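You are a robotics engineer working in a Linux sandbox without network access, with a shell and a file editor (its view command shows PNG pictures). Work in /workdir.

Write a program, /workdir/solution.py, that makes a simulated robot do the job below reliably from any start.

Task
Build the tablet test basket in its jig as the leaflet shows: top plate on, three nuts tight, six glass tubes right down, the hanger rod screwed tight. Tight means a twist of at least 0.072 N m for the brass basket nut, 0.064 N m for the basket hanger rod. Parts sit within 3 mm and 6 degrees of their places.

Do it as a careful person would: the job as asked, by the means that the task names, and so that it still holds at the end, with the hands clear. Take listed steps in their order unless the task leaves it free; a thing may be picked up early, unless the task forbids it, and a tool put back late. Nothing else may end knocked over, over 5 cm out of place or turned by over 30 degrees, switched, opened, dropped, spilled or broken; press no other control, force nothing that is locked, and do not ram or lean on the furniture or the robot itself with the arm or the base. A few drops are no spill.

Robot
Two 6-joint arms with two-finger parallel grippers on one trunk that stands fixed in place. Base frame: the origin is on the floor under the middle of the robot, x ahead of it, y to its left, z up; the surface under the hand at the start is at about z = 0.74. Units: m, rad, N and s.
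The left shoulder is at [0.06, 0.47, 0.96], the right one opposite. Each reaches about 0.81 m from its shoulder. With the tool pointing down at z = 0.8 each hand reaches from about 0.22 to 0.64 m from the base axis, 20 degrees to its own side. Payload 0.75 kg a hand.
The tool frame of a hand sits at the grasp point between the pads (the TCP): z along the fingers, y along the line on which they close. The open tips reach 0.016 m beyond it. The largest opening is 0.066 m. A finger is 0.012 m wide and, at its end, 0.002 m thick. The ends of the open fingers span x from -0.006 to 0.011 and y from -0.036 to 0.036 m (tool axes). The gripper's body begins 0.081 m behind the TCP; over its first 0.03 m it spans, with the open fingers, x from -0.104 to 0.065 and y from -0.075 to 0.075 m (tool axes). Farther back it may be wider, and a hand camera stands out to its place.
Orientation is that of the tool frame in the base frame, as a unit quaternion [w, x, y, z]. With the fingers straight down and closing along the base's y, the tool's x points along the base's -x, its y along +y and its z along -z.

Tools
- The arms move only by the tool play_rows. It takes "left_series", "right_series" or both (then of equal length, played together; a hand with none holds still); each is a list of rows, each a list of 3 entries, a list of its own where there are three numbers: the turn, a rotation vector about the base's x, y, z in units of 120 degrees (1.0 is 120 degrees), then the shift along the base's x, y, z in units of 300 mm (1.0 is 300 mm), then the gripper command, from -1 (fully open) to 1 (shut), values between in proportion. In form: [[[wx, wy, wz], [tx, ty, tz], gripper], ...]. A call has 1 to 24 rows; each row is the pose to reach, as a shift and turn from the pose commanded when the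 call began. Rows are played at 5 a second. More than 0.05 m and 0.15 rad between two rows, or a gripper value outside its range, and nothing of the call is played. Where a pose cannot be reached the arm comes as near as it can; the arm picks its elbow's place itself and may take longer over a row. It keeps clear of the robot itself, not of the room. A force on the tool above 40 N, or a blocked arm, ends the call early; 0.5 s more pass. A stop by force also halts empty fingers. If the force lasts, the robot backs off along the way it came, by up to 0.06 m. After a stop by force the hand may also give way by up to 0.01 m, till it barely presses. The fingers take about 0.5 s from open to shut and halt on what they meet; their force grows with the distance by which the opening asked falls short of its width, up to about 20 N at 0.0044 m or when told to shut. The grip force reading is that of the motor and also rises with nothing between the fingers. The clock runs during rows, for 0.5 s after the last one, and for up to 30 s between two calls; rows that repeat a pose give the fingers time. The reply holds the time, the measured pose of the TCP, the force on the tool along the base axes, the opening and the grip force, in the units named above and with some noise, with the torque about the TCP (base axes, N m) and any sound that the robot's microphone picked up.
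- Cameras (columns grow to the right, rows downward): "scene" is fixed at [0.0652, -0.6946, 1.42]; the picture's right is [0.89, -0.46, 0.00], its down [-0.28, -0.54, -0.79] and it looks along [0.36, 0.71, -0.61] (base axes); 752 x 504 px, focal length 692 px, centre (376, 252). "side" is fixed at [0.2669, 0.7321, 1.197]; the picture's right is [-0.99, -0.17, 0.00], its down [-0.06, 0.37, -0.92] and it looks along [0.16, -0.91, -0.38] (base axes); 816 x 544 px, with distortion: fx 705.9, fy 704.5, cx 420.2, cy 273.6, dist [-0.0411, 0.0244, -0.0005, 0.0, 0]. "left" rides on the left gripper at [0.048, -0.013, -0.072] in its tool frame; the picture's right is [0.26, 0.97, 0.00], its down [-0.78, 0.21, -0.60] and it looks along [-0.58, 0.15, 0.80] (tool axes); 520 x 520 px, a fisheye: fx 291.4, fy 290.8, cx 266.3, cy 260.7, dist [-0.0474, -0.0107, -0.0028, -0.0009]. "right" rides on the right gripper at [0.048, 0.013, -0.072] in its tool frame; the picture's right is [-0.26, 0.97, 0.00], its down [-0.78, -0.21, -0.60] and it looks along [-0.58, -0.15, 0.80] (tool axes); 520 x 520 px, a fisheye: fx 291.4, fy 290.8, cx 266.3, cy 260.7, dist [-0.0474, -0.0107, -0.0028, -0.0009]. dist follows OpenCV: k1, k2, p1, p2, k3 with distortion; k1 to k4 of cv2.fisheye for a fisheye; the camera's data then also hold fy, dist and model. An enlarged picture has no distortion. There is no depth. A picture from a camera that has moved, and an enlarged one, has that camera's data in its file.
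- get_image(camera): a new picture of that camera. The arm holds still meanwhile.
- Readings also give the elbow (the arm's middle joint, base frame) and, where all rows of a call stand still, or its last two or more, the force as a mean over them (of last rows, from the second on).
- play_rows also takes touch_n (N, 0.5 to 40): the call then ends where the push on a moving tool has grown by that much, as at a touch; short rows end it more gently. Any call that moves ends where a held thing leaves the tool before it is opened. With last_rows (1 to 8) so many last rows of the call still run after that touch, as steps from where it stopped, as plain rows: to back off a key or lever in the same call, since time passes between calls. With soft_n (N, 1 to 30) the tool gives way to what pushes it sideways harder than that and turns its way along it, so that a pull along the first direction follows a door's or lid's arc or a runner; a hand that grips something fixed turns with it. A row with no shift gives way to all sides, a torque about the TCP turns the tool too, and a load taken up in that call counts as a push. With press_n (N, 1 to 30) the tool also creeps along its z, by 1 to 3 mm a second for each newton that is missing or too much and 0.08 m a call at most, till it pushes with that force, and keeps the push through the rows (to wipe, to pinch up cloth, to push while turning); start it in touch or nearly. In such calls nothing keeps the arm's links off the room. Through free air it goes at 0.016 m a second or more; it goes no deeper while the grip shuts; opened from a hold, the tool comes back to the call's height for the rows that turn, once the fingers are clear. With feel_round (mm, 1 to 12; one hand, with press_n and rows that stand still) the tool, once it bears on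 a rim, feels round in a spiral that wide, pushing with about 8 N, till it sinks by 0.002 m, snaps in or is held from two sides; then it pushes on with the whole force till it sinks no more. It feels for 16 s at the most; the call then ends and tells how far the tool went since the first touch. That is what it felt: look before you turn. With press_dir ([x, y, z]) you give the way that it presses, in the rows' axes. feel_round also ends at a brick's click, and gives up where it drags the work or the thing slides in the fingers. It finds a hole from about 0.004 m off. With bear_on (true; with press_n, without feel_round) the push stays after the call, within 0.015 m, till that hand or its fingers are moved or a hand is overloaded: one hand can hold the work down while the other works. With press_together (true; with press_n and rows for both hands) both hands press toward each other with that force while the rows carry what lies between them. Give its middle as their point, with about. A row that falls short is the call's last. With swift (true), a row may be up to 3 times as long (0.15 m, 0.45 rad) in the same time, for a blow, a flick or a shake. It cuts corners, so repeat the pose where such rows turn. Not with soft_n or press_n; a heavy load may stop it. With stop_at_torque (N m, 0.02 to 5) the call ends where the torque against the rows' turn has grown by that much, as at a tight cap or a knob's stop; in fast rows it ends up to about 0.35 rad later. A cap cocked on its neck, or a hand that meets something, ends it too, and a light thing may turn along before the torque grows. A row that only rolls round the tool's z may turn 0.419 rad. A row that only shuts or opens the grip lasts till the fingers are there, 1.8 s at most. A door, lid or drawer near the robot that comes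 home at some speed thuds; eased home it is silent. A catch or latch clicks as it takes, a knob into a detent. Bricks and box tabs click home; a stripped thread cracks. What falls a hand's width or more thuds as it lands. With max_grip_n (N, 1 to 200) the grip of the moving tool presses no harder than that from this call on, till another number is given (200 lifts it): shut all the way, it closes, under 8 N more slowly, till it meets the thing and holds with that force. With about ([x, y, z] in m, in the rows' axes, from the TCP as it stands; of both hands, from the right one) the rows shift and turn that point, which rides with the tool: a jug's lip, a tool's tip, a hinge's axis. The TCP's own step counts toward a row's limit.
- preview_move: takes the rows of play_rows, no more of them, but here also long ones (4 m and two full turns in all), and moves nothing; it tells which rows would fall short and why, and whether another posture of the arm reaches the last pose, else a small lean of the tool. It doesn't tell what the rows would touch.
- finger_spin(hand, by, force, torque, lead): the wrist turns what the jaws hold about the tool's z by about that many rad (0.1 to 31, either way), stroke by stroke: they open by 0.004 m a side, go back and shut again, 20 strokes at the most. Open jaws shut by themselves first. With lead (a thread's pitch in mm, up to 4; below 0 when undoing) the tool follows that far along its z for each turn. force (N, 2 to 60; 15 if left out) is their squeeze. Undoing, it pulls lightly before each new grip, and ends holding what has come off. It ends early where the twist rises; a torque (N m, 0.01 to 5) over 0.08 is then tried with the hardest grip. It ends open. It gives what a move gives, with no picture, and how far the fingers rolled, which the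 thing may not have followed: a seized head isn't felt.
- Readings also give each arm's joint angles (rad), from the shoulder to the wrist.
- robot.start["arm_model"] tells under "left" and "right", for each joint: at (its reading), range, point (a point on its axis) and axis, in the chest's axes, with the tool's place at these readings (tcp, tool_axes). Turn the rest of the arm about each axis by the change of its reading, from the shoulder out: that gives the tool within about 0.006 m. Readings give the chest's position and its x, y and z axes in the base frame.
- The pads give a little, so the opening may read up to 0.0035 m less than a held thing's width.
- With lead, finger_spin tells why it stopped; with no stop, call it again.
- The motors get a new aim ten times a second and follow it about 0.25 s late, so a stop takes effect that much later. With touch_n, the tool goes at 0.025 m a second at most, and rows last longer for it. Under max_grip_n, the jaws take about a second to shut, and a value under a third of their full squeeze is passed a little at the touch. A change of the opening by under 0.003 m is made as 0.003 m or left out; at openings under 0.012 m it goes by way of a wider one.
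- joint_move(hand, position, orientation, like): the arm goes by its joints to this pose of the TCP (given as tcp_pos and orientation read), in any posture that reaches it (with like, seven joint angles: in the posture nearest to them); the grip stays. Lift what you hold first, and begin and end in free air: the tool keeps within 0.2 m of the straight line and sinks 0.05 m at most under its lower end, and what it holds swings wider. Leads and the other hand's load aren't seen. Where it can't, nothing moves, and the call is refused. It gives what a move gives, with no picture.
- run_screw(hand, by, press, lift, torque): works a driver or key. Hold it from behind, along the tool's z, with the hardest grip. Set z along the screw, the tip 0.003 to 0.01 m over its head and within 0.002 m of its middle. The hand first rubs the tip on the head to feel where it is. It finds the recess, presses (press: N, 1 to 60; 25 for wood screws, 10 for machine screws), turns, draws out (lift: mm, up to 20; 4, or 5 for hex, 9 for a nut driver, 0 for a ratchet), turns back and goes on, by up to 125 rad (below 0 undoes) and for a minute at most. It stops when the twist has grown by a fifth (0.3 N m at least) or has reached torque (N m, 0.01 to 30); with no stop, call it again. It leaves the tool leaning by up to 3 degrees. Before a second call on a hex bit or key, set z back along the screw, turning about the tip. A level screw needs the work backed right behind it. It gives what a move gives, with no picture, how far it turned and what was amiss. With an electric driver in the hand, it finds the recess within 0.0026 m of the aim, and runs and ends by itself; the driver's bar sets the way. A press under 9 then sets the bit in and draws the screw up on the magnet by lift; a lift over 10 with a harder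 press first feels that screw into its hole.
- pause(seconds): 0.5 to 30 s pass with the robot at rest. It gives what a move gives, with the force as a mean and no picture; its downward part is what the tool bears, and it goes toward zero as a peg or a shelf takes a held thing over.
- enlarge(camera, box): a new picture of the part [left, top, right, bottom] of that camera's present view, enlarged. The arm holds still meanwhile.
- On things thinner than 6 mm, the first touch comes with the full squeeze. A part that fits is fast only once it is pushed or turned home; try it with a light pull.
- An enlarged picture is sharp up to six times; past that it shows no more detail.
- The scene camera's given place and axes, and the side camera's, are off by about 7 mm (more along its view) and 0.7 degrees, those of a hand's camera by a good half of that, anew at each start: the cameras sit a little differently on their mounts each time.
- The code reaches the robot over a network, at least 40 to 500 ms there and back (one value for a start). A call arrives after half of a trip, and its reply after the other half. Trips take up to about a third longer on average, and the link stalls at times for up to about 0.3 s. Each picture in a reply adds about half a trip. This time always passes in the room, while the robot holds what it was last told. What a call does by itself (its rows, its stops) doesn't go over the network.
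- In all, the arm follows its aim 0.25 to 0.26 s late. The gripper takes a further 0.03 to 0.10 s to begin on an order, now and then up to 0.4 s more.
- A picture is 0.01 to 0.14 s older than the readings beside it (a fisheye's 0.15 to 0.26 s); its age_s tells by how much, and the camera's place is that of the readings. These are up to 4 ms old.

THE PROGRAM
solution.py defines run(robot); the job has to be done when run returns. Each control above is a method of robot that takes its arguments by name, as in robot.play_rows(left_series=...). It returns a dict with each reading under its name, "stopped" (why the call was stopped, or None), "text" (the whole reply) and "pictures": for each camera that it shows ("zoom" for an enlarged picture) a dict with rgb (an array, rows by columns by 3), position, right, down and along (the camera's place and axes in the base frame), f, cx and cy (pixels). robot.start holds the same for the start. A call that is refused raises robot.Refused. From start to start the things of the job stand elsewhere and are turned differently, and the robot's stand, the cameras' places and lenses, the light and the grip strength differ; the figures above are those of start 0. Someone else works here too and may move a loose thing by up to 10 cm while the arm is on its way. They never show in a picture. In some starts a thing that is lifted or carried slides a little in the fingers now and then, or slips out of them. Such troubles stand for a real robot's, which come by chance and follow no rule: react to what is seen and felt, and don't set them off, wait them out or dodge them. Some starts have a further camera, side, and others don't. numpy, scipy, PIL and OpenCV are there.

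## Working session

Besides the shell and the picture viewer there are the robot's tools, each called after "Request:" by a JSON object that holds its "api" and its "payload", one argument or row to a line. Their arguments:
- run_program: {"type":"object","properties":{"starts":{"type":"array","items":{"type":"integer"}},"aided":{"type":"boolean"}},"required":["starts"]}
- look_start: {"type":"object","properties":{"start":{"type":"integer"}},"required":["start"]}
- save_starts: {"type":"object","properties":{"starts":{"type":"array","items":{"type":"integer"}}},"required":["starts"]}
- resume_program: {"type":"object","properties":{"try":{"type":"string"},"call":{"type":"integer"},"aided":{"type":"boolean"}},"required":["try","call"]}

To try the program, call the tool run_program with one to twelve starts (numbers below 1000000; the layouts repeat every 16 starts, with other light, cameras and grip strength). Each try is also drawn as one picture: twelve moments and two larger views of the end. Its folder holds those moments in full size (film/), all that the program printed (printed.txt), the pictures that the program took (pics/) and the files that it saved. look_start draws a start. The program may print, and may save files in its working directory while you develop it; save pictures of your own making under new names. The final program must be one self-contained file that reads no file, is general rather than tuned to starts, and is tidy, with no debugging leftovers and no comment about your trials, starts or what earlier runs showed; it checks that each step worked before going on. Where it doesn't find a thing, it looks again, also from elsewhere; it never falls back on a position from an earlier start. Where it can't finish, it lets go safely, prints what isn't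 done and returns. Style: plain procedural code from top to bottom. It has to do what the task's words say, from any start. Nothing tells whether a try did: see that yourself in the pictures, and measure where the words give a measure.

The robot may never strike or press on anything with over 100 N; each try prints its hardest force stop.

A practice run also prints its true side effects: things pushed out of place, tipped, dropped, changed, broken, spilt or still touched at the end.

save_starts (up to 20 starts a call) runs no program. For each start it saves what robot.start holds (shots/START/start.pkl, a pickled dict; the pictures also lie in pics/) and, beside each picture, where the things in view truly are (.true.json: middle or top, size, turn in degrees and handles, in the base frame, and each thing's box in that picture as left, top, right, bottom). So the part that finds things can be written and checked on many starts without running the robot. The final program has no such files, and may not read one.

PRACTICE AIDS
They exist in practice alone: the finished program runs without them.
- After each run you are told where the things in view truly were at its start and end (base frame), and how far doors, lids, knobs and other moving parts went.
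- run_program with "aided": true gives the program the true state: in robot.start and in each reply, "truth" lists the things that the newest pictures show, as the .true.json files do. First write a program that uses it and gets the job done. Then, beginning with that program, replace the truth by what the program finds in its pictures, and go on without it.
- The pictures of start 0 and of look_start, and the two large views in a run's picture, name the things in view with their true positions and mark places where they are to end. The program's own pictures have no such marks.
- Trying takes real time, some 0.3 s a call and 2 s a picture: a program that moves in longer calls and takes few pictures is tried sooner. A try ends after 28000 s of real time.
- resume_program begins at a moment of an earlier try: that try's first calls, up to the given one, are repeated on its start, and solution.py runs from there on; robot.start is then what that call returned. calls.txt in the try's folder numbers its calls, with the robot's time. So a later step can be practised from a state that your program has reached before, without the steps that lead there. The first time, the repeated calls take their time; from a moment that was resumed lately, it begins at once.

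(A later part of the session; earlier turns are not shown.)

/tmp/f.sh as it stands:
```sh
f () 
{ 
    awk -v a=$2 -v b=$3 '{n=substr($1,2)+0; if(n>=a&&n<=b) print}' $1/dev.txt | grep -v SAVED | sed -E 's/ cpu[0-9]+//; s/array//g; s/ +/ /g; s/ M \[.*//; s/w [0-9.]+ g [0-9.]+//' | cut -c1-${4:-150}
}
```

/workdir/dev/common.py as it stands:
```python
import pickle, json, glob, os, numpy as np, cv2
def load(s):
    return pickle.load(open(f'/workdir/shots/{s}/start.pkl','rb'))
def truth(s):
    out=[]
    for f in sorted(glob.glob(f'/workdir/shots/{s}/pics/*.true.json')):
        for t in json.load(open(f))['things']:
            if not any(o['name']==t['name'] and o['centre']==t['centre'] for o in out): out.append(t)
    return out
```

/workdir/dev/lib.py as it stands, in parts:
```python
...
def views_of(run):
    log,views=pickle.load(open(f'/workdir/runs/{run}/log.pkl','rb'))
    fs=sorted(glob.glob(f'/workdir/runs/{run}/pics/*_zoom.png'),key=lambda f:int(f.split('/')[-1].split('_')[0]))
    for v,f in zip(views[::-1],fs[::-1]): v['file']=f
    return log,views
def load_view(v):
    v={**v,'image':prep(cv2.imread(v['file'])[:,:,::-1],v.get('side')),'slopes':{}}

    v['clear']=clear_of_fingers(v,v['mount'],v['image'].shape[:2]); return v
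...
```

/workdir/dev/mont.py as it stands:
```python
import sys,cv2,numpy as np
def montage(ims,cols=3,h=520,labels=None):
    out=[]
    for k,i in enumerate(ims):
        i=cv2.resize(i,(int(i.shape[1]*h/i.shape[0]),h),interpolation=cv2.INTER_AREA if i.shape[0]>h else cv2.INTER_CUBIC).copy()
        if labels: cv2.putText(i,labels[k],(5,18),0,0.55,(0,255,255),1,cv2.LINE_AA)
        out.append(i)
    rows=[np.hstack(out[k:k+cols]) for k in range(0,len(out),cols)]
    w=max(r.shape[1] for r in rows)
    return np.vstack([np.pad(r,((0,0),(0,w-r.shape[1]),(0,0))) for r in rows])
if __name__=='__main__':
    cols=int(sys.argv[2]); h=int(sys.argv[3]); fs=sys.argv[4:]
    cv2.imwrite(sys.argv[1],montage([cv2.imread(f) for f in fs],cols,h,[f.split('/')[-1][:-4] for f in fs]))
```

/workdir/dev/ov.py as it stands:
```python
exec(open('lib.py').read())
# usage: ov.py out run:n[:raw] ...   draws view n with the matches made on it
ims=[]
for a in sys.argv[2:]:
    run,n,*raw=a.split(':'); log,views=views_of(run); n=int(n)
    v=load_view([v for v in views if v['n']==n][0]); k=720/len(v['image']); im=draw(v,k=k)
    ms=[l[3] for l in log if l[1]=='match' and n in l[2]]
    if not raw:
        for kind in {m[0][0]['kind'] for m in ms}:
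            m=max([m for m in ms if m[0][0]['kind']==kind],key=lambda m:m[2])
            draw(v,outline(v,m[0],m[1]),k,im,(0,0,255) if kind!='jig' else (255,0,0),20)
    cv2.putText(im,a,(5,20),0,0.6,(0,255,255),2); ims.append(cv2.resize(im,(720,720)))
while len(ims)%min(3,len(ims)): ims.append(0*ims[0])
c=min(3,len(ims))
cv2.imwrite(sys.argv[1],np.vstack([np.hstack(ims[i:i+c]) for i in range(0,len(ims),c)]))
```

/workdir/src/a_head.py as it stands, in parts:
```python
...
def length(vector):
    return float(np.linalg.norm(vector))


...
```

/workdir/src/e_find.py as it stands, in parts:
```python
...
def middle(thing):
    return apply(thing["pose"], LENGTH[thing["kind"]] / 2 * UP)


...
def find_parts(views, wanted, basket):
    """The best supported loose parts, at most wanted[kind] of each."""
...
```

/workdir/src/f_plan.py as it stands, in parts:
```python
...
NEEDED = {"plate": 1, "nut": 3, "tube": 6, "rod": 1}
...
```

Request:
{"api": "run_program", "payload": {
  "starts": [13,16,18,19,21,22,24,25,31,30],
  "aided": true
}}

```text
start 13: the program ran to its end; ended at 1440 s after 581 calls; force stops 0; side effects: none; picture: runs/024_start13/film.png
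truly, at the start (base frame, m): basket top plate middle [0.358, 0.072, 0.752], turned -173.0 degrees; glass basket tube middle [0.307, -0.029, 0.779], turned 26.0 degrees; glass basket tube middle [0.348, -0.1, 0.779], turned -154.0 degrees; glass basket tube middle [0.595, -0.329, 0.787], turned 58.0 degrees; glass basket tube middle [0.567, -0.122, 0.779], turned 103.0 degrees; glass basket tube middle [0.583, -0.257, 0.787], turned -37.0 degrees; glass basket tube middle [0.63, -0.295, 0.787], turned -65.0 degrees; brass basket nut middle [0.491, 0.299, 0.746], turned 138.0 degrees; brass basket nut middle [0.393, 0.177, 0.746], turned -98.0 degrees; brass basket nut middle [0.444, 0.097, 0.746], turned 168.0 degrees; basket hanger rod middle [0.582, 0.147, 0.79], turned 69.0 degrees; basket frame middle [0.492, -0.02, 0.788], turned -90.0 degrees; hanger stand middle [0.582, 0.147, 0.753], turned -111.0 degrees
truly, at the end (base frame, m): basket top plate middle [0.492, -0.02, 0.83], turned 150.0 degrees; glass basket tube middle [0.517, -0.034, 0.798], turned 46.0 degrees; glass basket tube middle [0.516, -0.005, 0.798], turned -168.0 degrees; glass basket tube middle [0.467, -0.034, 0.798], turned 117.0 degrees; glass basket tube middle [0.468, -0.006, 0.798], turned 142.0 degrees; glass basket tube middle [0.492, -0.048, 0.798], turned -28.0 degrees; glass basket tube middle [0.492, 0.009, 0.798], turned 0.0 degrees; brass basket nut middle [0.472, -0.055, 0.831], turned 94.0 degrees; brass basket nut middle [0.472, 0.016, 0.831], turned -112.0 degrees; brass basket nut middle [0.533, -0.02, 0.831], turned 122.0 degrees; basket hanger rod middle [0.492, -0.02, 0.882], turned 53.0 degrees; yellow hose plug middle [0.304, 0.451, 0.747], turned 180.0 degrees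; white hose plug middle [0.342, 0.477, 0.747], turned 180.0 degrees; blue hose plug middle [0.38, 0.473, 0.747], turned 180.0 degrees; red hose plug middle [0.418, 0.455, 0.747], turned 180.0 degrees; tube draining board middle [0.58, -0.261, 0.751], turned -65.0 degrees
The basket is built.

start 16: the program ran to its end; ended at 1258 s after 689 calls; force stops 0; side effects: none; picture: runs/024_start16/film.png
truly, at the start (base frame, m): basket top plate middle [0.372, 0.1, 0.752], turned -99.0 degrees; glass basket tube middle [0.297, -0.075, 0.779], turned -32.0 degrees; glass basket tube middle [0.328, -0.172, 0.779], turned 83.0 degrees; glass basket tube middle [0.548, -0.341, 0.779], turned 119.0 degrees; glass basket tube middle [0.419, -0.103, 0.779], turned -3.0 degrees; glass basket tube middle [0.566, -0.235, 0.752], turned -91.0 degrees; glass basket tube middle [0.482, -0.277, 0.787], turned -90.0 degrees; brass basket nut middle [0.605, 0.152, 0.746], turned 25.0 degrees; brass basket nut middle [0.59, 0.212, 0.746], turned 140.0 degrees; brass basket nut middle [0.586, 0.076, 0.746], turned 34.0 degrees; basket hanger rod middle [0.544, 0.142, 0.79], turned 98.0 degrees; white hose plug middle [0.342, 0.477, 0.747], turned -180.0 degrees; blue hose plug middle [0.38, 0.473, 0.747], turned -180.0 degrees; yellow hose plug middle [0.304, 0.451, 0.747], turned -180.0 degrees; red hose plug middle [0.418, 0.455, 0.747], turned -180.0 degrees; basket frame middle [0.492, -0.02, 0.788], turned -90.0 degrees
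truly, at the end (base frame, m): basket top plate middle [0.493, -0.02, 0.83], turned -90.0 degrees; glass basket tube middle [0.297, -0.075, 0.779], turned -32.0 degrees; glass basket tube middle [0.328, -0.172, 0.779], turned 83.0 degrees; glass basket tube middle [0.548, -0.341, 0.779], turned 119.0 degrees; glass basket tube middle [0.419, -0.103, 0.779], turned -3.0 degrees; glass basket tube middle [0.566, -0.235, 0.752], turned -91.0 degrees; glass basket tube middle [0.482, -0.277, 0.787], turned -90.0 degrees; brass basket nut middle [0.605, 0.152, 0.746], turned 25.0 degrees; brass basket nut middle [0.534, -0.02, 0.831], turned 111.0 degrees; brass basket nut middle [0.472, 0.016, 0.831], turned -9.0 degrees; basket hanger rod middle [0.542, 0.176, 0.79], turned 98.0 degrees; yellow hose plug middle [0.304, 0.451, 0.747], turned -180.0 degrees; white hose plug middle [0.342, 0.477, 0.747], turned -180.0 degrees; blue hose plug middle [0.38, 0.473, 0.747], turned -180.0 degrees; red hose plug middle [0.418, 0.455, 0.747], turned -180.0 degrees; tube draining board middle [0.452, -0.225, 0.751], turned -90.0 degrees
Not done. Not fitted or not tight: 1 nut, 6 tube, 1 rod

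start 18: the program ran to its end; ended at 1216 s after 611 calls; force stops 0; side effects: none; picture: runs/024_start18/film.png
truly, at the start (base frame, m): basket top plate middle [0.342, 0.293, 0.752], turned -59.0 degrees; glass basket tube middle [0.301, 0.018, 0.779], turned 158.0 degrees; glass basket tube middle [0.33, -0.102, 0.787], turned -90.0 degrees; glass basket tube middle [0.288, -0.218, 0.752], turned 90.0 degrees; glass basket tube middle [0.343, 0.069, 0.779], turned -59.0 degrees; glass basket tube middle [0.39, -0.102, 0.787], turned -90.0 degrees; glass basket tube middle [0.468, -0.139, 0.779], turned -24.0 degrees; brass basket nut middle [0.395, 0.44, 0.746], turned -48.0 degrees; brass basket nut middle [0.44, 0.251, 0.746], turned 72.0 degrees; brass basket nut middle [0.539, 0.2, 0.746], turned 54.0 degrees; basket hanger rod middle [0.532, 0.306, 0.79], turned 70.0 degrees; tube draining board middle [0.36, -0.102, 0.751], turned -90.0 degrees; basket frame middle [0.442, 0.13, 0.788], turned -90.0 degrees; hanger stand middle [0.532, 0.306, 0.753], turned -110.0 degrees; basket leaflet middle [0.701, 0.199, 0.873], turned -96.0 degrees
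truly, at the end (base frame, m): basket top plate middle [0.442, 0.13, 0.83], turned -89.0 degrees; glass basket tube middle [0.467, 0.116, 0.798], turned -132.0 degrees; glass basket tube middle [0.466, 0.144, 0.798], turned -113.0 degrees; glass basket tube middle [0.418, 0.115, 0.798], turned 103.0 degrees; glass basket tube middle [0.442, 0.158, 0.798], turned -37.0 degrees; glass basket tube middle [0.417, 0.144, 0.798], turned 11.0 degrees; glass basket tube middle [0.442, 0.102, 0.798], turned -63.0 degrees; brass basket nut middle [0.421, 0.165, 0.831], turned -132.0 degrees; brass basket nut middle [0.422, 0.094, 0.831], turned 46.0 degrees; brass basket nut middle [0.483, 0.13, 0.831], turned 14.0 degrees; basket hanger rod middle [0.442, 0.13, 0.882], turned 41.0 degrees; yellow hose plug middle [0.254, 0.601, 0.747], turned 180.0 degrees; red hose plug middle [0.368, 0.605, 0.747], turned 180.0 degrees; blue hose plug middle [0.33, 0.623, 0.747], turned 180.0 degrees; white hose plug middle [0.292, 0.627, 0.747], turned 180.0 degrees; hanger stand middle [0.532, 0.306, 0.753], turned -110.0 degrees
The basket is built.

start 19: the program ran to its end; ended at 1070 s after 501 calls; force stops 0; side effects: none; picture: runs/024_start19/film.png
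truly, at the start (base frame, m): basket top plate middle [0.355, 0.224, 0.752], turned -42.0 degrees; glass basket tube middle [0.295, 0.049, 0.787], turned 80.0 degrees; glass basket tube middle [0.311, -0.007, 0.787], turned -99.0 degrees; glass basket tube middle [0.303, -0.058, 0.787], turned -99.0 degrees; glass basket tube middle [0.541, 0.014, 0.779], turned -9.0 degrees; glass basket tube middle [0.371, -0.016, 0.787], turned -99.0 degrees; glass basket tube middle [0.607, -0.146, 0.779], turned 4.0 degrees; brass basket nut middle [0.517, 0.411, 0.746], turned 123.0 degrees; brass basket nut middle [0.553, 0.28, 0.746], turned 12.0 degrees; brass basket nut middle [0.448, 0.36, 0.746], turned -138.0 degrees; basket hanger rod middle [0.587, 0.337, 0.79], turned 87.0 degrees; tube draining board middle [0.341, -0.012, 0.751], turned -99.0 degrees; hanger stand middle [0.587, 0.337, 0.753], turned -93.0 degrees; basket frame middle [0.492, 0.13, 0.788], turned -90.0 degrees; red hose plug middle [0.418, 0.605, 0.747], turned -180.0 degrees; yellow hose plug middle [0.304, 0.601, 0.747], turned -180.0 degrees
truly, at the end (base frame, m): basket top plate middle [0.491, 0.13, 0.83], turned -89.0 degrees; glass basket tube middle [0.467, 0.115, 0.798], turned 99.0 degrees; glass basket tube middle [0.466, 0.144, 0.798], turned -119.0 degrees; glass basket tube middle [0.491, 0.159, 0.798], turned -29.0 degrees; glass basket tube middle [0.516, 0.145, 0.798], turned -10.0 degrees; glass basket tube middle [0.492, 0.102, 0.798], turned -9.0 degrees; glass basket tube middle [0.516, 0.116, 0.798], turned 114.0 degrees; brass basket nut middle [0.533, 0.131, 0.831], turned 74.0 degrees; brass basket nut middle [0.471, 0.166, 0.831], turned -47.0 degrees; brass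 basket nut middle [0.472, 0.095, 0.831], turned 160.0 degrees; basket hanger rod middle [0.491, 0.13, 0.882], turned 60.0 degrees; yellow hose plug middle [0.304, 0.601, 0.747], turned -180.0 degrees; white hose plug middle [0.342, 0.627, 0.747], turned -180.0 degrees; blue hose plug middle [0.38, 0.623, 0.747], turned -180.0 degrees; red hose plug middle [0.418, 0.605, 0.747], turned -180.0 degrees; hanger stand middle [0.587, 0.337, 0.753], turned -93.0 degrees
The basket is built.

start 21: the program ran to its end; ended at 926 s after 492 calls; force stops 0; side effects: none; picture: runs/024_start21/film.png
truly, at the start (base frame, m): basket top plate middle [0.293, 0.216, 0.752], turned 9.0 degrees; glass basket tube middle [0.277, -0.105, 0.787], turned -83.0 degrees; glass basket tube middle [0.283, -0.157, 0.787], turned -83.0 degrees; glass basket tube middle [0.289, -0.209, 0.787], turned -83.0 degrees; glass basket tube middle [0.484, 0.064, 0.779], turned -36.0 degrees; glass basket tube middle [0.471, -0.144, 0.779], turned 156.0 degrees; glass basket tube middle [0.348, -0.202, 0.787], turned -83.0 degrees; brass basket nut middle [0.452, 0.419, 0.746], turned -151.0 degrees; brass basket nut middle [0.388, 0.3, 0.746], turned 9.0 degrees; brass basket nut middle [0.284, 0.11, 0.746], turned 99.0 degrees; basket hanger rod middle [0.461, 0.193, 0.79], turned 88.0 degrees; hanger stand middle [0.461, 0.193, 0.753], turned -92.0 degrees; tube draining board middle [0.313, -0.154, 0.751], turned -83.0 degrees; basket frame middle [0.392, 0.08, 0.788], turned -90.0 degrees; basket leaflet middle [0.633, -0.024, 0.873], turned -88.0 degrees; red hose plug middle [0.318, 0.555, 0.747], turned -180.0 degrees
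truly, at the end (base frame, m): basket top plate middle [0.393, 0.08, 0.83], turned 31.0 degrees; glass basket tube middle [0.416, 0.095, 0.798], turned -92.0 degrees; glass basket tube middle [0.392, 0.109, 0.798], turned -43.0 degrees; glass basket tube middle [0.392, 0.052, 0.798], turned -102.0 degrees; glass basket tube middle [0.417, 0.066, 0.798], turned 15.0 degrees; glass basket tube middle [0.367, 0.094, 0.798], turned 167.0 degrees; glass basket tube middle [0.368, 0.066, 0.798], turned -53.0 degrees; brass basket nut middle [0.433, 0.081, 0.831], turned 147.0 degrees; brass basket nut middle [0.371, 0.115, 0.831], turned -17.0 degrees; brass basket nut middle [0.372, 0.044, 0.831], turned 69.0 degrees; basket hanger rod middle [0.393, 0.08, 0.882], turned 74.0 degrees; red hose plug middle [0.318, 0.555, 0.747], turned -180.0 degrees; yellow hose plug middle [0.204, 0.551, 0.747], turned -180.0 degrees; blue hose plug middle [0.28, 0.573, 0.747], turned -180.0 degrees; white hose plug middle [0.242, 0.577, 0.747], turned -180.0 degrees; tube draining board middle [0.313, -0.154, 0.751], turned -83.0 degrees
The basket is built.

start 22: the program ran to its end; ended at 1058 s after 521 calls; force stops 0; side effects: none; picture: runs/024_start22/film.png
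truly, at the start (base frame, m): basket top plate middle [0.366, 0.324, 0.752], turned 20.0 degrees; glass basket tube middle [0.422, 0.027, 0.787], turned -90.0 degrees; glass basket tube middle [0.373, 0.03, 0.779], turned 109.0 degrees; glass basket tube middle [0.359, -0.049, 0.779], turned -62.0 degrees; glass basket tube middle [0.566, 0.075, 0.779], turned 123.0 degrees; glass basket tube middle [0.482, -0.025, 0.787], turned -90.0 degrees; glass basket tube middle [0.619, -0.065, 0.779], turned 64.0 degrees; brass basket nut middle [0.457, 0.351, 0.746], turned 160.0 degrees; brass basket nut middle [0.612, 0.288, 0.746], turned 122.0 degrees; brass basket nut middle [0.544, 0.267, 0.746], turned 113.0 degrees; basket hanger rod middle [0.549, 0.348, 0.79], turned 89.0 degrees; tube draining board middle [0.452, -0.025, 0.751], turned -90.0 degrees; basket frame middle [0.492, 0.18, 0.788], turned -90.0 degrees; hanger stand middle [0.549, 0.348, 0.753], turned -91.0 degrees; basket leaflet middle [0.762, 0.112, 0.873], turned -93.0 degrees
truly, at the end (base frame, m): basket top plate middle [0.492, 0.181, 0.83], turned 31.0 degrees; glass basket tube middle [0.518, 0.166, 0.798], turned -29.0 degrees; glass basket tube middle [0.491, 0.209, 0.798], turned 121.0 degrees; glass basket tube middle [0.467, 0.194, 0.798], turned 39.0 degrees; glass basket tube middle [0.493, 0.152, 0.798], turned -165.0 degrees; glass basket tube middle [0.517, 0.195, 0.798], turned -118.0 degrees; glass basket tube middle [0.468, 0.165, 0.798], turned 87.0 degrees; brass basket nut middle [0.533, 0.181, 0.831], turned 137.0 degrees; brass basket nut middle [0.472, 0.144, 0.831], turned 62.0 degrees; brass basket nut middle [0.471, 0.215, 0.831], turned 178.0 degrees; basket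 hanger rod middle [0.492, 0.181, 0.882], turned 75.0 degrees; yellow hose plug middle [0.304, 0.651, 0.747], turned -180.0 degrees; hanger stand middle [0.549, 0.348, 0.753], turned -91.0 degrees; white hose plug middle [0.342, 0.677, 0.747], turned -180.0 degrees; red hose plug middle [0.418, 0.655, 0.747], turned -180.0 degrees; blue hose plug middle [0.38, 0.673, 0.747], turned -180.0 degrees
The basket is built.

start 24: the program ran to its end; ended at 907 s after 504 calls; force stops 0; side effects: none; picture: runs/024_start24/film.png
truly, at the start (base frame, m): basket top plate middle [0.276, 0.274, 0.752], turned 0.0 degrees; glass basket tube middle [0.331, -0.065, 0.787], turned -99.0 degrees; glass basket tube middle [0.323, -0.116, 0.787], turned -99.0 degrees; glass basket tube middle [0.315, -0.167, 0.787], turned -99.0 degrees; glass basket tube middle [0.438, 0.001, 0.779], turned -137.0 degrees; glass basket tube middle [0.4, -0.135, 0.787], turned 91.0 degrees; glass basket tube middle [0.465, -0.191, 0.779], turned 155.0 degrees; brass basket nut middle [0.452, 0.276, 0.746], turned -127.0 degrees; brass basket nut middle [0.489, 0.143, 0.746], turned 39.0 degrees; brass basket nut middle [0.427, 0.183, 0.746], turned 71.0 degrees; basket hanger rod middle [0.549, 0.257, 0.79], turned 71.0 degrees; tube draining board middle [0.353, -0.121, 0.751], turned -99.0 degrees; basket frame middle [0.392, 0.08, 0.788], turned -90.0 degrees; basket leaflet middle [0.64, -0.015, 0.873], turned -83.0 degrees; hanger stand middle [0.549, 0.257, 0.753], turned -109.0 degrees
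truly, at the end (base frame, m): basket top plate middle [0.391, 0.079, 0.83], turned 31.0 degrees; glass basket tube middle [0.416, 0.066, 0.798], turned -30.0 degrees; glass basket tube middle [0.416, 0.094, 0.798], turned -109.0 degrees; glass basket tube middle [0.392, 0.051, 0.798], turned -118.0 degrees; glass basket tube middle [0.391, 0.108, 0.798], turned -125.0 degrees; glass basket tube middle [0.367, 0.065, 0.798], turned 113.0 degrees; glass basket tube middle [0.367, 0.094, 0.798], turned 157.0 degrees; brass basket nut middle [0.372, 0.044, 0.831], turned 165.0 degrees; brass basket nut middle [0.433, 0.081, 0.831], turned 49.0 degrees; brass basket nut middle [0.371, 0.115, 0.831], turned 105.0 degrees; basket hanger rod middle [0.391, 0.079, 0.882], turned 44.0 degrees; red hose plug middle [0.318, 0.555, 0.747], turned 180.0 degrees; blue hose plug middle [0.28, 0.573, 0.747], turned 180.0 degrees; yellow hose plug middle [0.204, 0.551, 0.747], turned 180.0 degrees; white hose plug middle [0.242, 0.577, 0.747], turned 180.0 degrees; hanger stand middle [0.549, 0.257, 0.753], turned -110.0 degrees
The basket is built.

start 25: the program ran to its end; ended at 1594 s after 932 calls; force stops 0; side effects: none; picture: runs/024_start25/film.png
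truly, at the start (base frame, m): basket top plate middle [0.351, 0.133, 0.752], turned -136.0 degrees; glass basket tube middle [0.493, -0.178, 0.787], turned -1.0 degrees; glass basket tube middle [0.476, -0.216, 0.787], turned -93.0 degrees; glass basket tube middle [0.371, -0.205, 0.779], turned 48.0 degrees; glass basket tube middle [0.485, -0.113, 0.757], turned 87.0 degrees; glass basket tube middle [0.555, -0.227, 0.787], turned 144.0 degrees; glass basket tube middle [0.533, -0.271, 0.787], turned -93.0 degrees; brass basket nut middle [0.479, 0.331, 0.746], turned 111.0 degrees; brass basket nut middle [0.61, 0.14, 0.746], turned 87.0 degrees; brass basket nut middle [0.592, 0.095, 0.746], turned -17.0 degrees; basket hanger rod middle [0.589, 0.244, 0.79], turned 83.0 degrees; tube draining board middle [0.506, -0.217, 0.751], turned -93.0 degrees; basket frame middle [0.492, 0.03, 0.788], turned -90.0 degrees
truly, at the end (base frame, m): basket top plate middle [0.492, 0.03, 0.83], turned -89.0 degrees; glass basket tube middle [0.467, 0.044, 0.798], turned 20.0 degrees; glass basket tube middle [0.491, 0.058, 0.798], turned -31.0 degrees; glass basket tube middle [0.516, 0.045, 0.798], turned 48.0 degrees; glass basket tube middle [0.467, 0.016, 0.798], turned -80.0 degrees; glass basket tube middle [0.492, 0.002, 0.798], turned 146.0 degrees; glass basket tube middle [0.516, 0.016, 0.798], turned -32.0 degrees; brass basket nut middle [0.533, 0.031, 0.831], turned 75.0 degrees; brass basket nut middle [0.471, -0.005, 0.831], turned -37.0 degrees; brass basket nut middle [0.471, 0.066, 0.831], turned -5.0 degrees; basket hanger rod middle [0.492, 0.03, 0.886], turned 54.0 degrees; yellow hose plug middle [0.304, 0.501, 0.747], turned -180.0 degrees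; white hose plug middle [0.342, 0.527, 0.747], turned -180.0 degrees; blue hose plug middle [0.38, 0.523, 0.747], turned -180.0 degrees; red hose plug middle [0.418, 0.505, 0.747], turned -180.0 degrees; tube draining board middle [0.506, -0.217, 0.751], turned -93.0 degrees
Not done. Not fitted or not tight: 1 rod

start 31: the program ran to its end; ended at 920 s after 500 calls; force stops 0; side effects: none; picture: runs/024_start31/film.png
truly, at the start (base frame, m): basket top plate middle [0.309, 0.312, 0.752], turned -151.0 degrees; glass basket tube middle [0.337, 0.004, 0.779], turned -84.0 degrees; glass basket tube middle [0.371, -0.167, 0.787], turned -77.0 degrees; glass basket tube middle [0.293, -0.226, 0.779], turned 138.0 degrees; glass basket tube middle [0.434, -0.042, 0.779], turned -179.0 degrees; glass basket tube middle [0.43, -0.154, 0.787], turned -77.0 degrees; glass basket tube middle [0.442, -0.204, 0.787], turned -77.0 degrees; brass basket nut middle [0.432, 0.399, 0.746], turned -43.0 degrees; brass basket nut middle [0.425, 0.207, 0.746], turned 90.0 degrees; brass basket nut middle [0.334, 0.11, 0.746], turned -59.0 degrees; basket hanger rod middle [0.558, 0.293, 0.79], turned 78.0 degrees; tube draining board middle [0.401, -0.161, 0.751], turned -77.0 degrees; basket frame middle [0.442, 0.08, 0.788], turned -90.0 degrees; basket leaflet middle [0.655, -0.028, 0.873], turned -81.0 degrees; hanger stand middle [0.558, 0.293, 0.753], turned -102.0 degrees
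truly, at the end (base frame, m): basket top plate middle [0.443, 0.08, 0.83], turned 151.0 degrees; glass basket tube middle [0.467, 0.066, 0.798], turned -9.0 degrees; glass basket tube middle [0.418, 0.094, 0.798], turned -68.0 degrees; glass basket tube middle [0.417, 0.066, 0.798], turned 150.0 degrees; glass basket tube middle [0.466, 0.095, 0.798], turned 151.0 degrees; glass basket tube middle [0.441, 0.109, 0.798], turned -36.0 degrees; glass basket tube middle [0.442, 0.052, 0.798], turned -75.0 degrees; brass basket nut middle [0.421, 0.115, 0.831], turned -109.0 degrees; brass basket nut middle [0.422, 0.044, 0.831], turned 71.0 degrees; brass basket nut middle [0.483, 0.081, 0.831], turned -60.0 degrees; basket hanger rod middle [0.443, 0.08, 0.882], turned 45.0 degrees; yellow hose plug middle [0.254, 0.551, 0.747], turned -180.0 degrees; red hose plug middle [0.368, 0.555, 0.747], turned -180.0 degrees; blue hose plug middle [0.33, 0.573, 0.747], turned -180.0 degrees; white hose plug middle [0.292, 0.577, 0.747], turned -180.0 degrees; hanger stand middle [0.558, 0.292, 0.753], turned -102.0 degrees
The basket is built.

start 30: the program ran to its end; ended at 1335 s after 629 calls; force stops 0; side effects: none; picture: runs/024_start30/film.png
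truly, at the start (base frame, m): basket top plate middle [0.358, 0.269, 0.752], turned -138.0 degrees; glass basket tube middle [0.341, -0.115, 0.787], turned -60.0 degrees; glass basket tube middle [0.388, -0.158, 0.787], turned 49.0 degrees; glass basket tube middle [0.325, -0.243, 0.752], turned -60.0 degrees; glass basket tube middle [0.537, -0.038, 0.779], turned 119.0 degrees; glass basket tube middle [0.439, -0.113, 0.787], turned 94.0 degrees; glass basket tube middle [0.645, -0.167, 0.779], turned 26.0 degrees; brass basket nut middle [0.483, 0.392, 0.746], turned -32.0 degrees; brass basket nut middle [0.465, 0.235, 0.746], turned -81.0 degrees; brass basket nut middle [0.398, 0.146, 0.746], turned -75.0 degrees; basket hanger rod middle [0.57, 0.29, 0.79], turned 103.0 degrees; basket frame middle [0.492, 0.08, 0.788], turned -90.0 degrees; hanger stand middle [0.57, 0.29, 0.753], turned -77.0 degrees; basket leaflet middle [0.741, 0.117, 0.873], turned -91.0 degrees
truly, at the end (base frame, m): basket top plate middle [0.493, 0.079, 0.83], turned -90.0 degrees; glass basket tube middle [0.517, 0.065, 0.798], turned 8.0 degrees; glass basket tube middle [0.517, 0.094, 0.798], turned 48.0 degrees; glass basket tube middle [0.493, 0.108, 0.798], turned -99.0 degrees; glass basket tube middle [0.493, 0.051, 0.798], turned 111.0 degrees; glass basket tube middle [0.468, 0.065, 0.798], turned 115.0 degrees; glass basket tube middle [0.468, 0.094, 0.798], turned 35.0 degrees; brass basket nut middle [0.533, 0.08, 0.831], turned -87.0 degrees; brass basket nut middle [0.472, 0.115, 0.831], turned -109.0 degrees; brass basket nut middle [0.472, 0.044, 0.831], turned -101.0 degrees; basket hanger rod middle [0.493, 0.079, 0.882], turned 85.0 degrees; yellow hose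 plug middle [0.304, 0.551, 0.747], turned 180.0 degrees; white hose plug middle [0.342, 0.577, 0.747], turned 180.0 degrees; blue hose plug middle [0.38, 0.573, 0.747], turned 180.0 degrees; red hose plug middle [0.418, 0.555, 0.747], turned 180.0 degrees; tube draining board middle [0.393, -0.145, 0.751], turned -60.0 degrees
The basket is built.
```

```bash
sort -k4 -n /tmp/mem.txt | tail -2; cd /workdir/dev; python3 sm.py 024_start{16,25} | cut -c1-200; for s in 13 18 19 21 22 24 31 30; do echo "== $s"; python3 sm.py 024_start$s | grep -E "!|FAIL|eF|replan|survey|NONE|notseen|False|None" | cut -c1-200; done
```

```text
10:56:01 Mem: 3984 2598 1092 13 531 1385 21 1.68 0.78 0.51 3/167 6735
11:22:02 Mem: 3984 2604 1251 13 372 1380 21 0.43 0.40 0.42 3/166 7206
== 024_start16
100@135 survey True 11
100@135 plate R final t20 c0.9 held False seat None held False seat None held False seat None held False seat None held False seat None held False seat None held False FAIL
180@250 survey True 11
180@250 plate R final t20 c0.6 eT
199@302 nut L final t28 c2.1 eT
218@334 STROKES   right ,     36 , 450 , 350    ......................SS True
277@533 PLAN nut NONE
277@533 nut L slide t10 c1.5 FAIL
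341@622 survey True 9
341@622 nut L final t20 c2.4 eT
363@675 STROKES   left ,     28 , 380 , 240    ................SS True
410@844 PLAN nut NONE
465@906 survey True 8
465@906 PLAN nut NONE
520@986 survey True 8
520@986 PLAN nut NONE
576@1068 survey True 8
576@1068 PLAN nut NONE
632@1152 survey True 8
632@1152 PLAN nut NONE
688@1236 survey True 8
689@1258 END rss 434 MB
== 024_start25
100@120 survey False 10
100@120 PLAN plate NONE
156@193 survey True 11
156@193 plate L final t20 c0.7 eT
171@235 nut L final t20 c1.8 eT
190@262 STROKES   left ,     36 , 370 , 260    ...................SS True
243@436 nut L final t20 c1.8 eT
265@465 STROKES   right ,     36 , 470 , 340    ................SS True
312@659 nut L final t36 c2.9 eT
333@691 STROKES   left ,      0 , 450 , 180    ........SS True
366@785 tube R final t36 c4.8 eT
391@831 tube R relay t0 c5.7
406@859 tube L final t28 c3.2 eT
430@901 tube R relay t0 c4.9
444@932 tube L final t20 c2.4 eT
468@972 tube R final t28 c3.2 eT
494@1014 tube R final t28 c3.1 eT
518@1048 tube R lay t-80 c10.7
533@1083 tube R relay t-60 c9.4
549@1120 tube L final t20 c3.8 eT
573@1157 rod L final t20 c0.7 eT inspect None FAIL
652@1239 survey False 0
652@1239 PLAN rod NONE
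707@1307 survey False 0
707@1307 PLAN rod NONE
763@1374 survey False 0
763@1374 PLAN rod NONE
819@1442 survey False 0
819@1442 PLAN rod NONE
875@1510 survey False 0
875@1510 PLAN rod NONE
931@1577 survey False 0
932@1594 END rss 399 MB
== 13
100@162 survey True 11
500@1192 rod L final t28 c1.0 seat None eF eT
== 18
105@148 survey True 11
105@148 plate L final t0 c0.0 !play_rows stopped in row 6 (left hand): the held thing left the tool; the commanded pose seat None inspect None FAIL
176@257 survey True 11
== 19
100@156 survey True 11
== 21
100@126 survey True 11
371@690 tube R final t20 c2.6 seat None eT
== 22
103@148 survey True 11
457@905 STROKES   left ,      0 , 460 , 190    ........SS False
490@1007 STROKES   left ,      0 , 460 , 190    SS False
== 24
100@124 survey True 11
450@789 rod L final t20 c0.5 seat None eT
== 31
100@122 survey True 11
== 30
100@130 survey True 11
461@973 tube L relay t-60 c9.1 notseen fetch lost w 37.0 FAIL
521@1049 survey True 2
```

```bash
cd /workdir/runs; . /tmp/f.sh; f 024_start16 100 125 150 | head -24; echo; f 024_start25 573 600 150; echo; f 024_start22 487 521 150 | grep -v "regrip\|! play"; echo; f 024_start18 105 125 170
```

```text
[100 135s] survey True tube(550,-336) tube(328,-169) tube(419,-99) tube(297,-73) tube(483,-273) nut(585,80) plate(371,102) nut(587,217) rod(543,146) n
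[100 135s] PLAN plate right final tilt 20 cost 0.9 from [371. 102. 752.] to [492. -16. 818.] grip 10
[103 160s] find_again [ 0.93 0.37 -0.36 0.05 -0.14 0.09] ['0.84']
[105 164s] settle True [ 0.36 0.47 -0.95]
[106 166s] fetch held  F [-1.6 -2.9 -0.1]
[108 168s] held True [ 0.25 -0.31 -0.02 -0.51 -0.27 0.04] ['0.77', '0.77']
[110 172s] held False [0. 0. 0. 0. 0. 0.] ['0.17', '0.22']
[110 172s] seat None ['0.22']
[111 174s] lower 20.5 right [-0.05 0.76 19.91 0.27 0.15 0.02]  F [-3.7 -2.9 -1. ]
[112 174s] held False [0. 0. 0. 0. 0. 0.] ['0.17', '0.25']
[112 174s] seat None ['0.25']
[113 176s] lower 24.5 right [ 0.13 -0.59 24.59 -0.08 -0.08 0.08]  F [ 5.2 4.8 -1. ]
[114 176s] held False [0. 0. 0. 0. 0. 0.] ['0.19', '0.23']
[114 176s] seat None ['0.23']
[115 177s] lower 20.5 right [-0.82 1.1 18.85 0.05 0.04 0.01]  F [ 0.3 -0.3 -0.8]
[116 177s] held False [0. 0. 0. 0. 0. 0.] ['0.17', '0.22']
[116 177s] seat None ['0.22']
[117 179s] lower 24.5 right [ 0.09 -0.84 26.61 -0.18 0.03 -0. ]  F [2.1 2.9 0.6]
[118 179s] held False [0. 0. 0. 0. 0. 0.] ['0.15', '0.22']
[118 179s] seat None ['0.22']
[119 181s] lower 20.5 right [-0.13 0.9 19.34 0.16 0.02 -0.08]  F [-0.4 -0.8 -1. ]
[120 181s] held False [0. 0. 0. 0. 0. 0.] ['0.18', '0.22']
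[120 181s] seat None ['0.22']
[121 183s] lower 24.5 right [-0.41 0.49 23.94 0.16 0.12 -0.09]  F [-0.3 0. -1.2]

[573 1157s] inspect [ 0.2 0.2 -0.32 0.47 -0.4 0. ] ['0.36', '0.45', '0.14'] [([0.467, 0.015, 0.798], -81.0, 0)]
[573 1157s] move_one True
[573 1157s] PLAN rod left final tilt 20 cost 0.7 from [594. 242. 791.] to [498. 30. 836.] grip 78
[576 1163s] find_again [ 2.51 0.83 -0.61 -0.16 0.04 -0. ] ['0.60']
[578 1167s] settle True [ 0.68 0.48 -0.03]
[579 1168s] fetch held  F [-2.1 0.6 0.4]
[581 1170s] held True [-0.17 -0.32 -0.48 -0.2 0.65 0. ] ['0.71', '0.71']
[584 1174s] held True [ 0.15 0.24 0.13 0.03 -0.19 0. ] ['0.63', '0.63']
[584 1174s] seat (([-0.25, -0.63, -0.31, -0.08, -0.03, -0.2 ]), 'part', ([-0.9 , 0.68, 10.4 , 0.14, 0.07, 0.25])) ['0.33']
[585 1176s] lower 9.2 left [-0.42 -0.25 10.1 0.05 0.05 0.08]  F [ 1.6 -2.1 0.4]
[585 1176s] settle True [-0.49 -0. 0.9 ]
[586 1178s] lower 2.2 left [ 1.74 -0.14 4.37 -0.08 -0.41 0.29]  F [ 3.4 -3.2 -0.1]
[588 1178s] held True [-1.5 0.46 0.13 0.35 0.98 0. ] ['0.60', '0.53']
[588 1178s] seat (([-1.11, -0.18, -0. , -0.25, -0.16, 0.03]), 'part', ([ 1.11, -0.15, 4.18, 0.44, 0.69, 0.07])) ['0.39']
[588 1178s] enter True [([0.492, 0.03, 0.886], 54.0, 0)]
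[595 1184s] inspect None ['0.25', '0.29'] [([0.492, 0.03, 0.886], 54.0, 0)]
[595 1184s] free_hand None w 27.0
[597 1188s] move_one False

[490 1007s] inspect [-0.56 0.6 3.85 0.12 -0.08 -0. ] ['0.40', '0.59', '0.61'] [([0.492, 0.181, 0.882], 76.0, 0)]
[490 1007s] screw_down False [([0.492, 0.181, 0.882], 76.0, 0)]
[490 1007s] STROKES ('left', ([ 0., 460., 190.]))
[498 1021s] turn (np.float64(0.14), True) h 1.8 [ 0.31 -0.19 0.8 ] w 20.1 F [-3.8 1.4 0.4] Mz -0.02 roll 0.02 [([0.493, 0.181, 0.882], 79.0, 0)]
[501 1026s] turn (np.float64(0.13), True) h 2.1 [-0. 0.57 -0.6 ] w 20.4 F [ 2.7 -2. 0.1] Mz 0.00 roll 0.00 [([0.492, 0.181, 0.882], 78.0, 0)]
[505 1030s] inspect [-0.55 0.64 3.37 0.05 -0.18 -0. ] ['0.41', '0.58', '0.64'] [([0.492, 0.181, 0.882], 78.0, 0)]
[505 1030s] screw_down False [([0.492, 0.181, 0.882], 78.0, 0)]
[505 1030s] STROKES ('left', ([ 0., 460., 190.]))
[513 1043s] turn (np.float64(0.21), True) h 1.3 [0.15 0.38 0.84] w 20.4 F [-2.9 2. -0.8] Mz -0.01 roll 0.01 [([0.493, 0.181, 0.882], 84.0, 0)]
[516 1049s] turn (np.float64(0.29), True) h 1.6 [-0.04 0.64 0.74] w 20.4 F [-2.2 0.5 -0.8] Mz -0.04 roll 0.04 [([0.492, 0.181, 0.882], 75.0, 0)]
[520 1052s] inspect [ 0.38 0.4 -0.65 0.13 -0.06 0. ] ['0.40', '0.66', '0.55'] [([0.492, 0.181, 0.882], 75.0, 0)]
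[520 1052s] screw_down True [([0.492, 0.181, 0.882], 75.0, 0)]
[521 1058s] END rss 307 MB

[105 148s] survey True tube(473,-138) tube(348,70) tube(306,19) nut(398,442) nut(543,203) plate(345,295) nut(444,252) tube(396,-101) tube(336,-101) rod(536,307) tube(293,
[105 148s] PLAN plate left final tilt 0 cost 0.0 from [345. 295. 750.] to [446. 131. 818.] grip 10
[107 173s] find_again [-0.86 -0.58 1.81 0.06 -0.02 -0.1 ] ['0.77']
[109 178s] settle True [0.65 0.15 1. ]
[110 179s] fetch held  F [-1. 1.2 0.4]
[112 181s] held True [ 0.18 -0.26 -0.01 -0.11 0.09 -0.19] ['0.78', '0.78']
[113 184s] ! play_rows stopped in row 6 (left hand): the held thing left the tool; the commanded pose is now the measured one
[114 185s] seat None ['0.78']
[119 191s] inspect None ['0.99', '0.00', '0.00'] [([0.343, 0.296, 0.752], -68.0, 0)]
[119 191s] free_hand None w 19.0
[121 195s] move_one False
```

```bash
cd /workdir/dev; python3 ov.py a.png 024_start16:108 024_start16:110 024_start25:591 024_start25:594 024_start22:490 024_start22:520
```

```text
(no output)
```

View /workdir/dev/a.png

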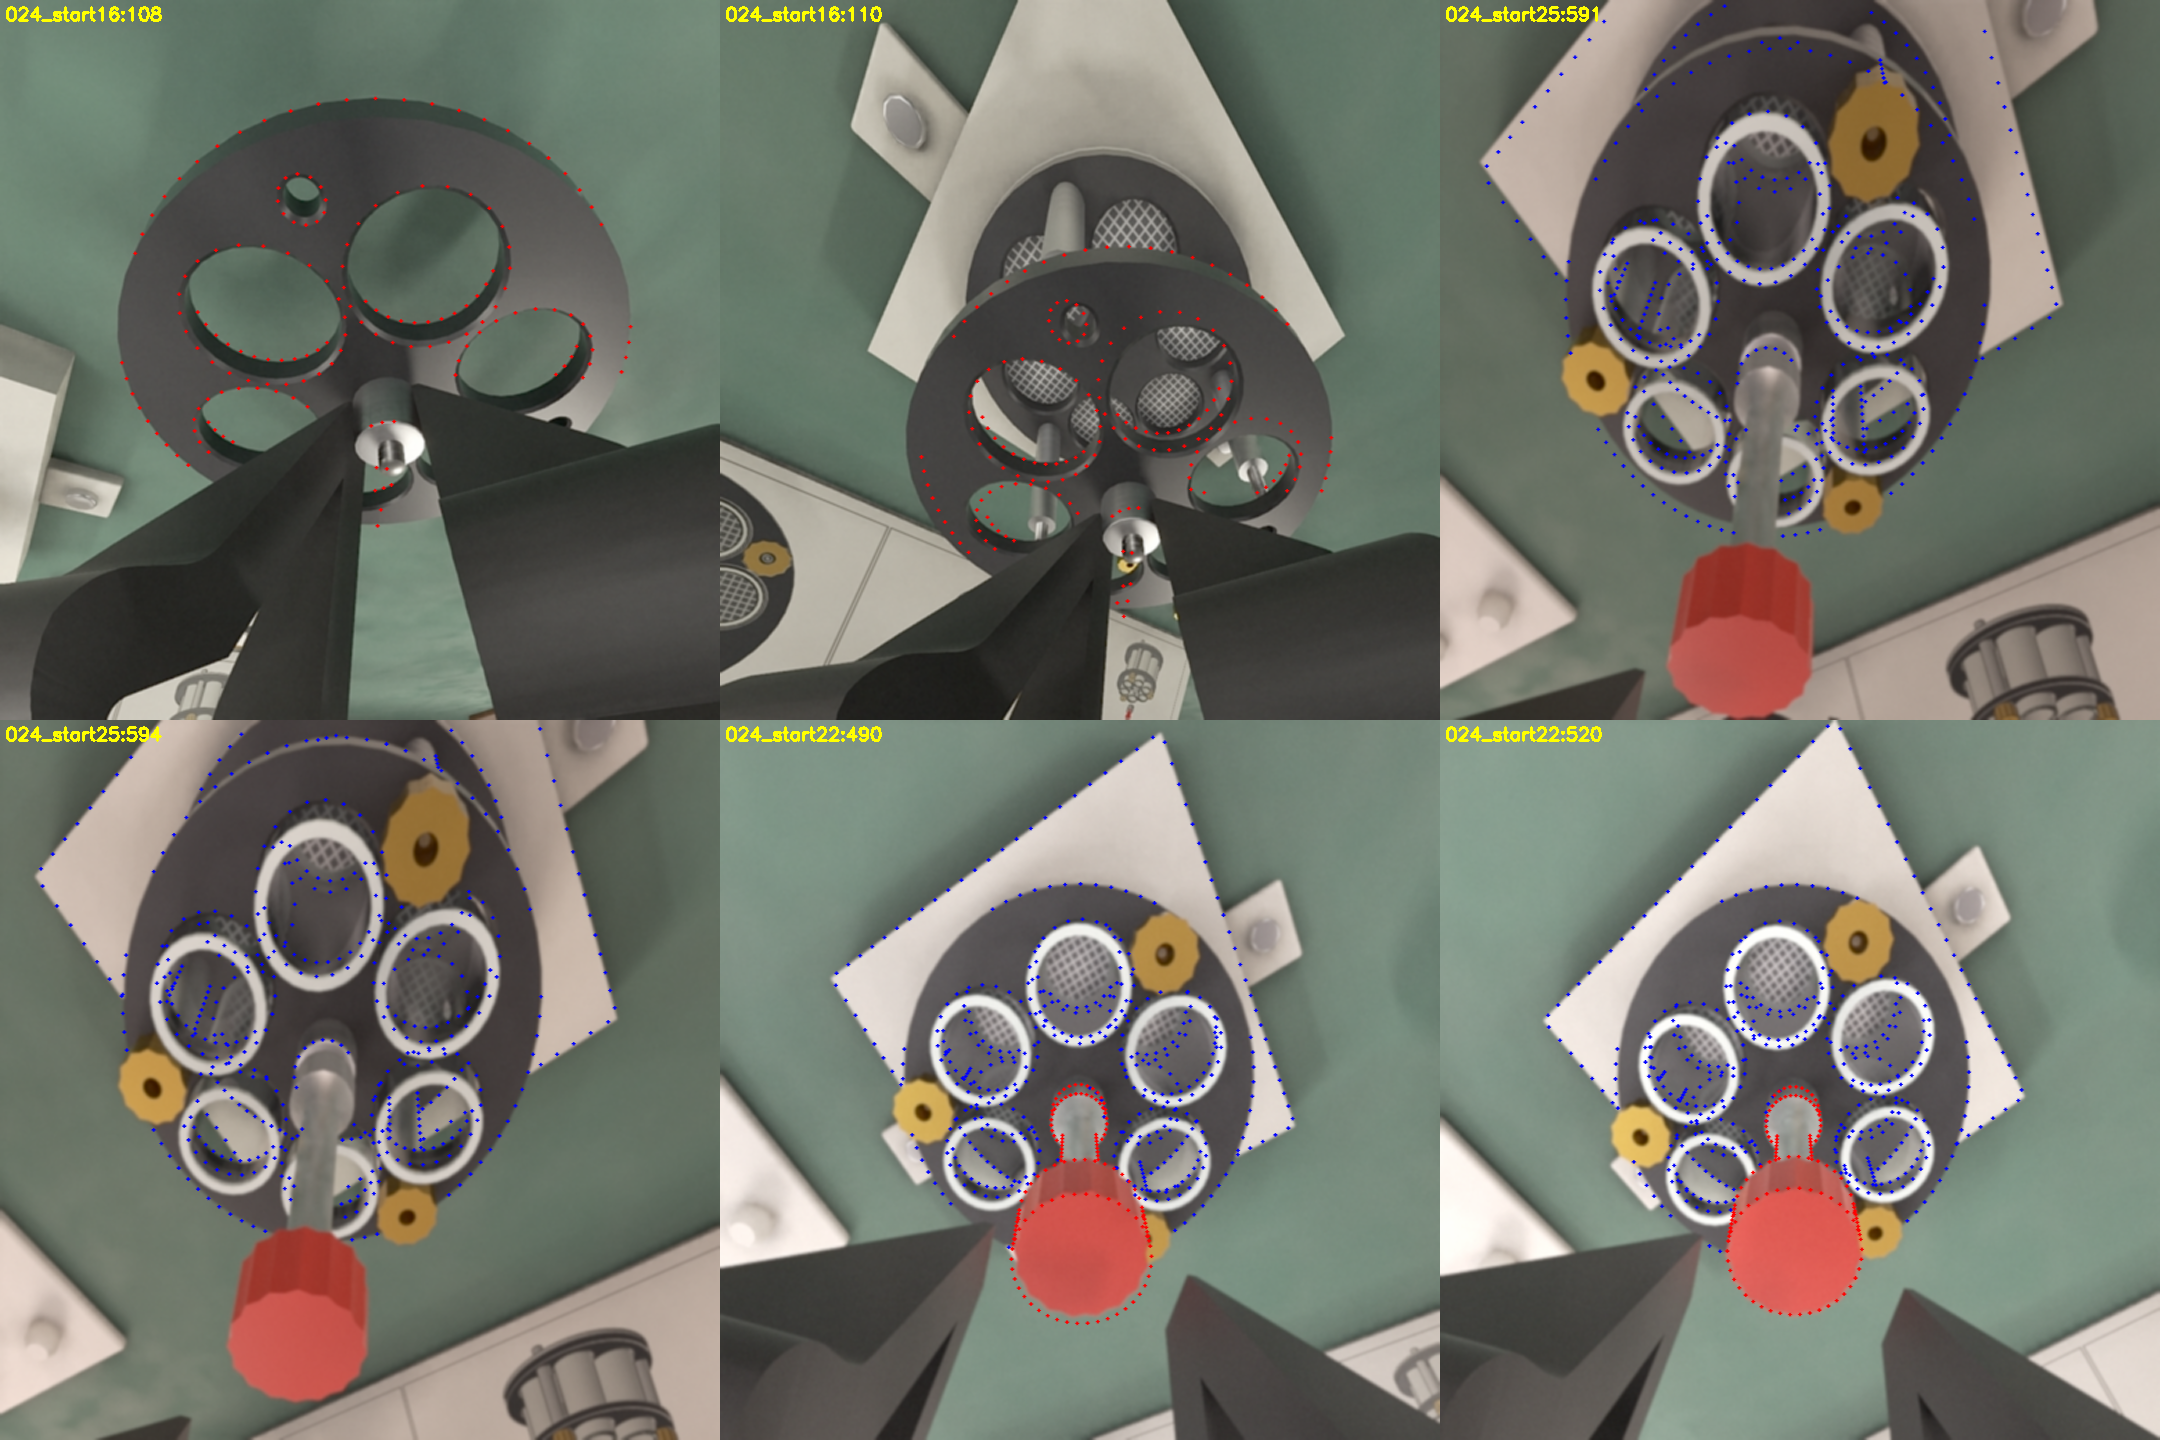

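```bash
cd /workdir/dev; cat > f3.py <<'E'
exec(open('lib.py').read())
run=sys.argv[1]; log,views=views_of(run); a,b=int(sys.argv[2]),int(sys.argv[3])
V=[load_view(v) for v in views if a<v['n']<=b][-36:]; basket=[t for t in V[0]['things'] if length(t['pose'][:2,3]-V[0]['things'][0]['pose'][:2,3])<0.05]
_c=confirm
def confirm(*a):
    r=_c(*a); print('  ',a[1],np.round(a[2][:3,3]*1e3),np.round(middle(r[0])*1e3),'tilt %.0f share %.2f'%(np.degrees(np.arccos(r[0]['pose'][2,2])),r[1])); return r
want={k:0 for k in NEEDED}; want[sys.argv[4]]=int(sys.argv[5])
print(len(V)); find_parts(V,want,basket)
E
python3 f3.py 024_start25 40 100 plate 1; python3 f3.py 024_start25 100 156 plate 1; cd ../runs; . /tmp/f.sh; f 024_start30 445 466 160; grep survey 024_start30/dev.txt | tail -1
```

```text
36
   plate [356. 130. 740.] [355. 132. 752.] tilt 0 share 0.36
   plate [ 695. -115.  740.] [ 691. -115.  752.] tilt 0 share 0.10
36
   plate [356. 130. 740.] [356. 131. 752.] tilt 0 share 0.43
   plate [ 524. -152.  740.] [ 525. -152.  751.] tilt 0 share 0.09
[446 936s] inspect [-0.39 0.54 -0.43 0.07 0.32 -0. ] ['0.50', '0.66', '0.24'] [([0.467, 0.094, 0.798], 36.0, 0)]
[446 936s] move_one True
[446 936s] PLAN tube right lay tilt -90 cost 10.8 from [ 323. -249. 753.] to [379. 55. 752.] grip 53
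[449 952s] find_again [-0.26 1.17 -0.84 0.19 -0.34 -0.29] ['0.56']
[452 957s] settle True [0.36 0.64 0.95]
[453 958s] fetch held  F [ 1. 0.9 -0.2]
[455 960s] held True [ 1.32 0.37 -0.23 0.16 -0.97 0. ] ['0.46', '0.46']
[457 966s] held True [ 0. -0.01 -0.08 -0.03 -0.04 -0. ] ['0.52', '0.52']
[461 973s] left [340.88 56.67 750.9 ] [([0.339, 0.064, 0.753], -90.0, 90)]
[461 973s] move_one True
[461 973s] PLAN tube left relay tilt -60 cost 9.1 from [341. 57. 751.] to [325. 160. 740.] grip 68
[464 990s] find_again None ['0.00']
[464 990s] fetch lost  F [-0.2 0.9 0. ]
[464 990s] free_hand None w 37.0
[466 993s] move_one False
[521 1049s cpu100] survey True rod(573,282) tube(284,126,lying)
```

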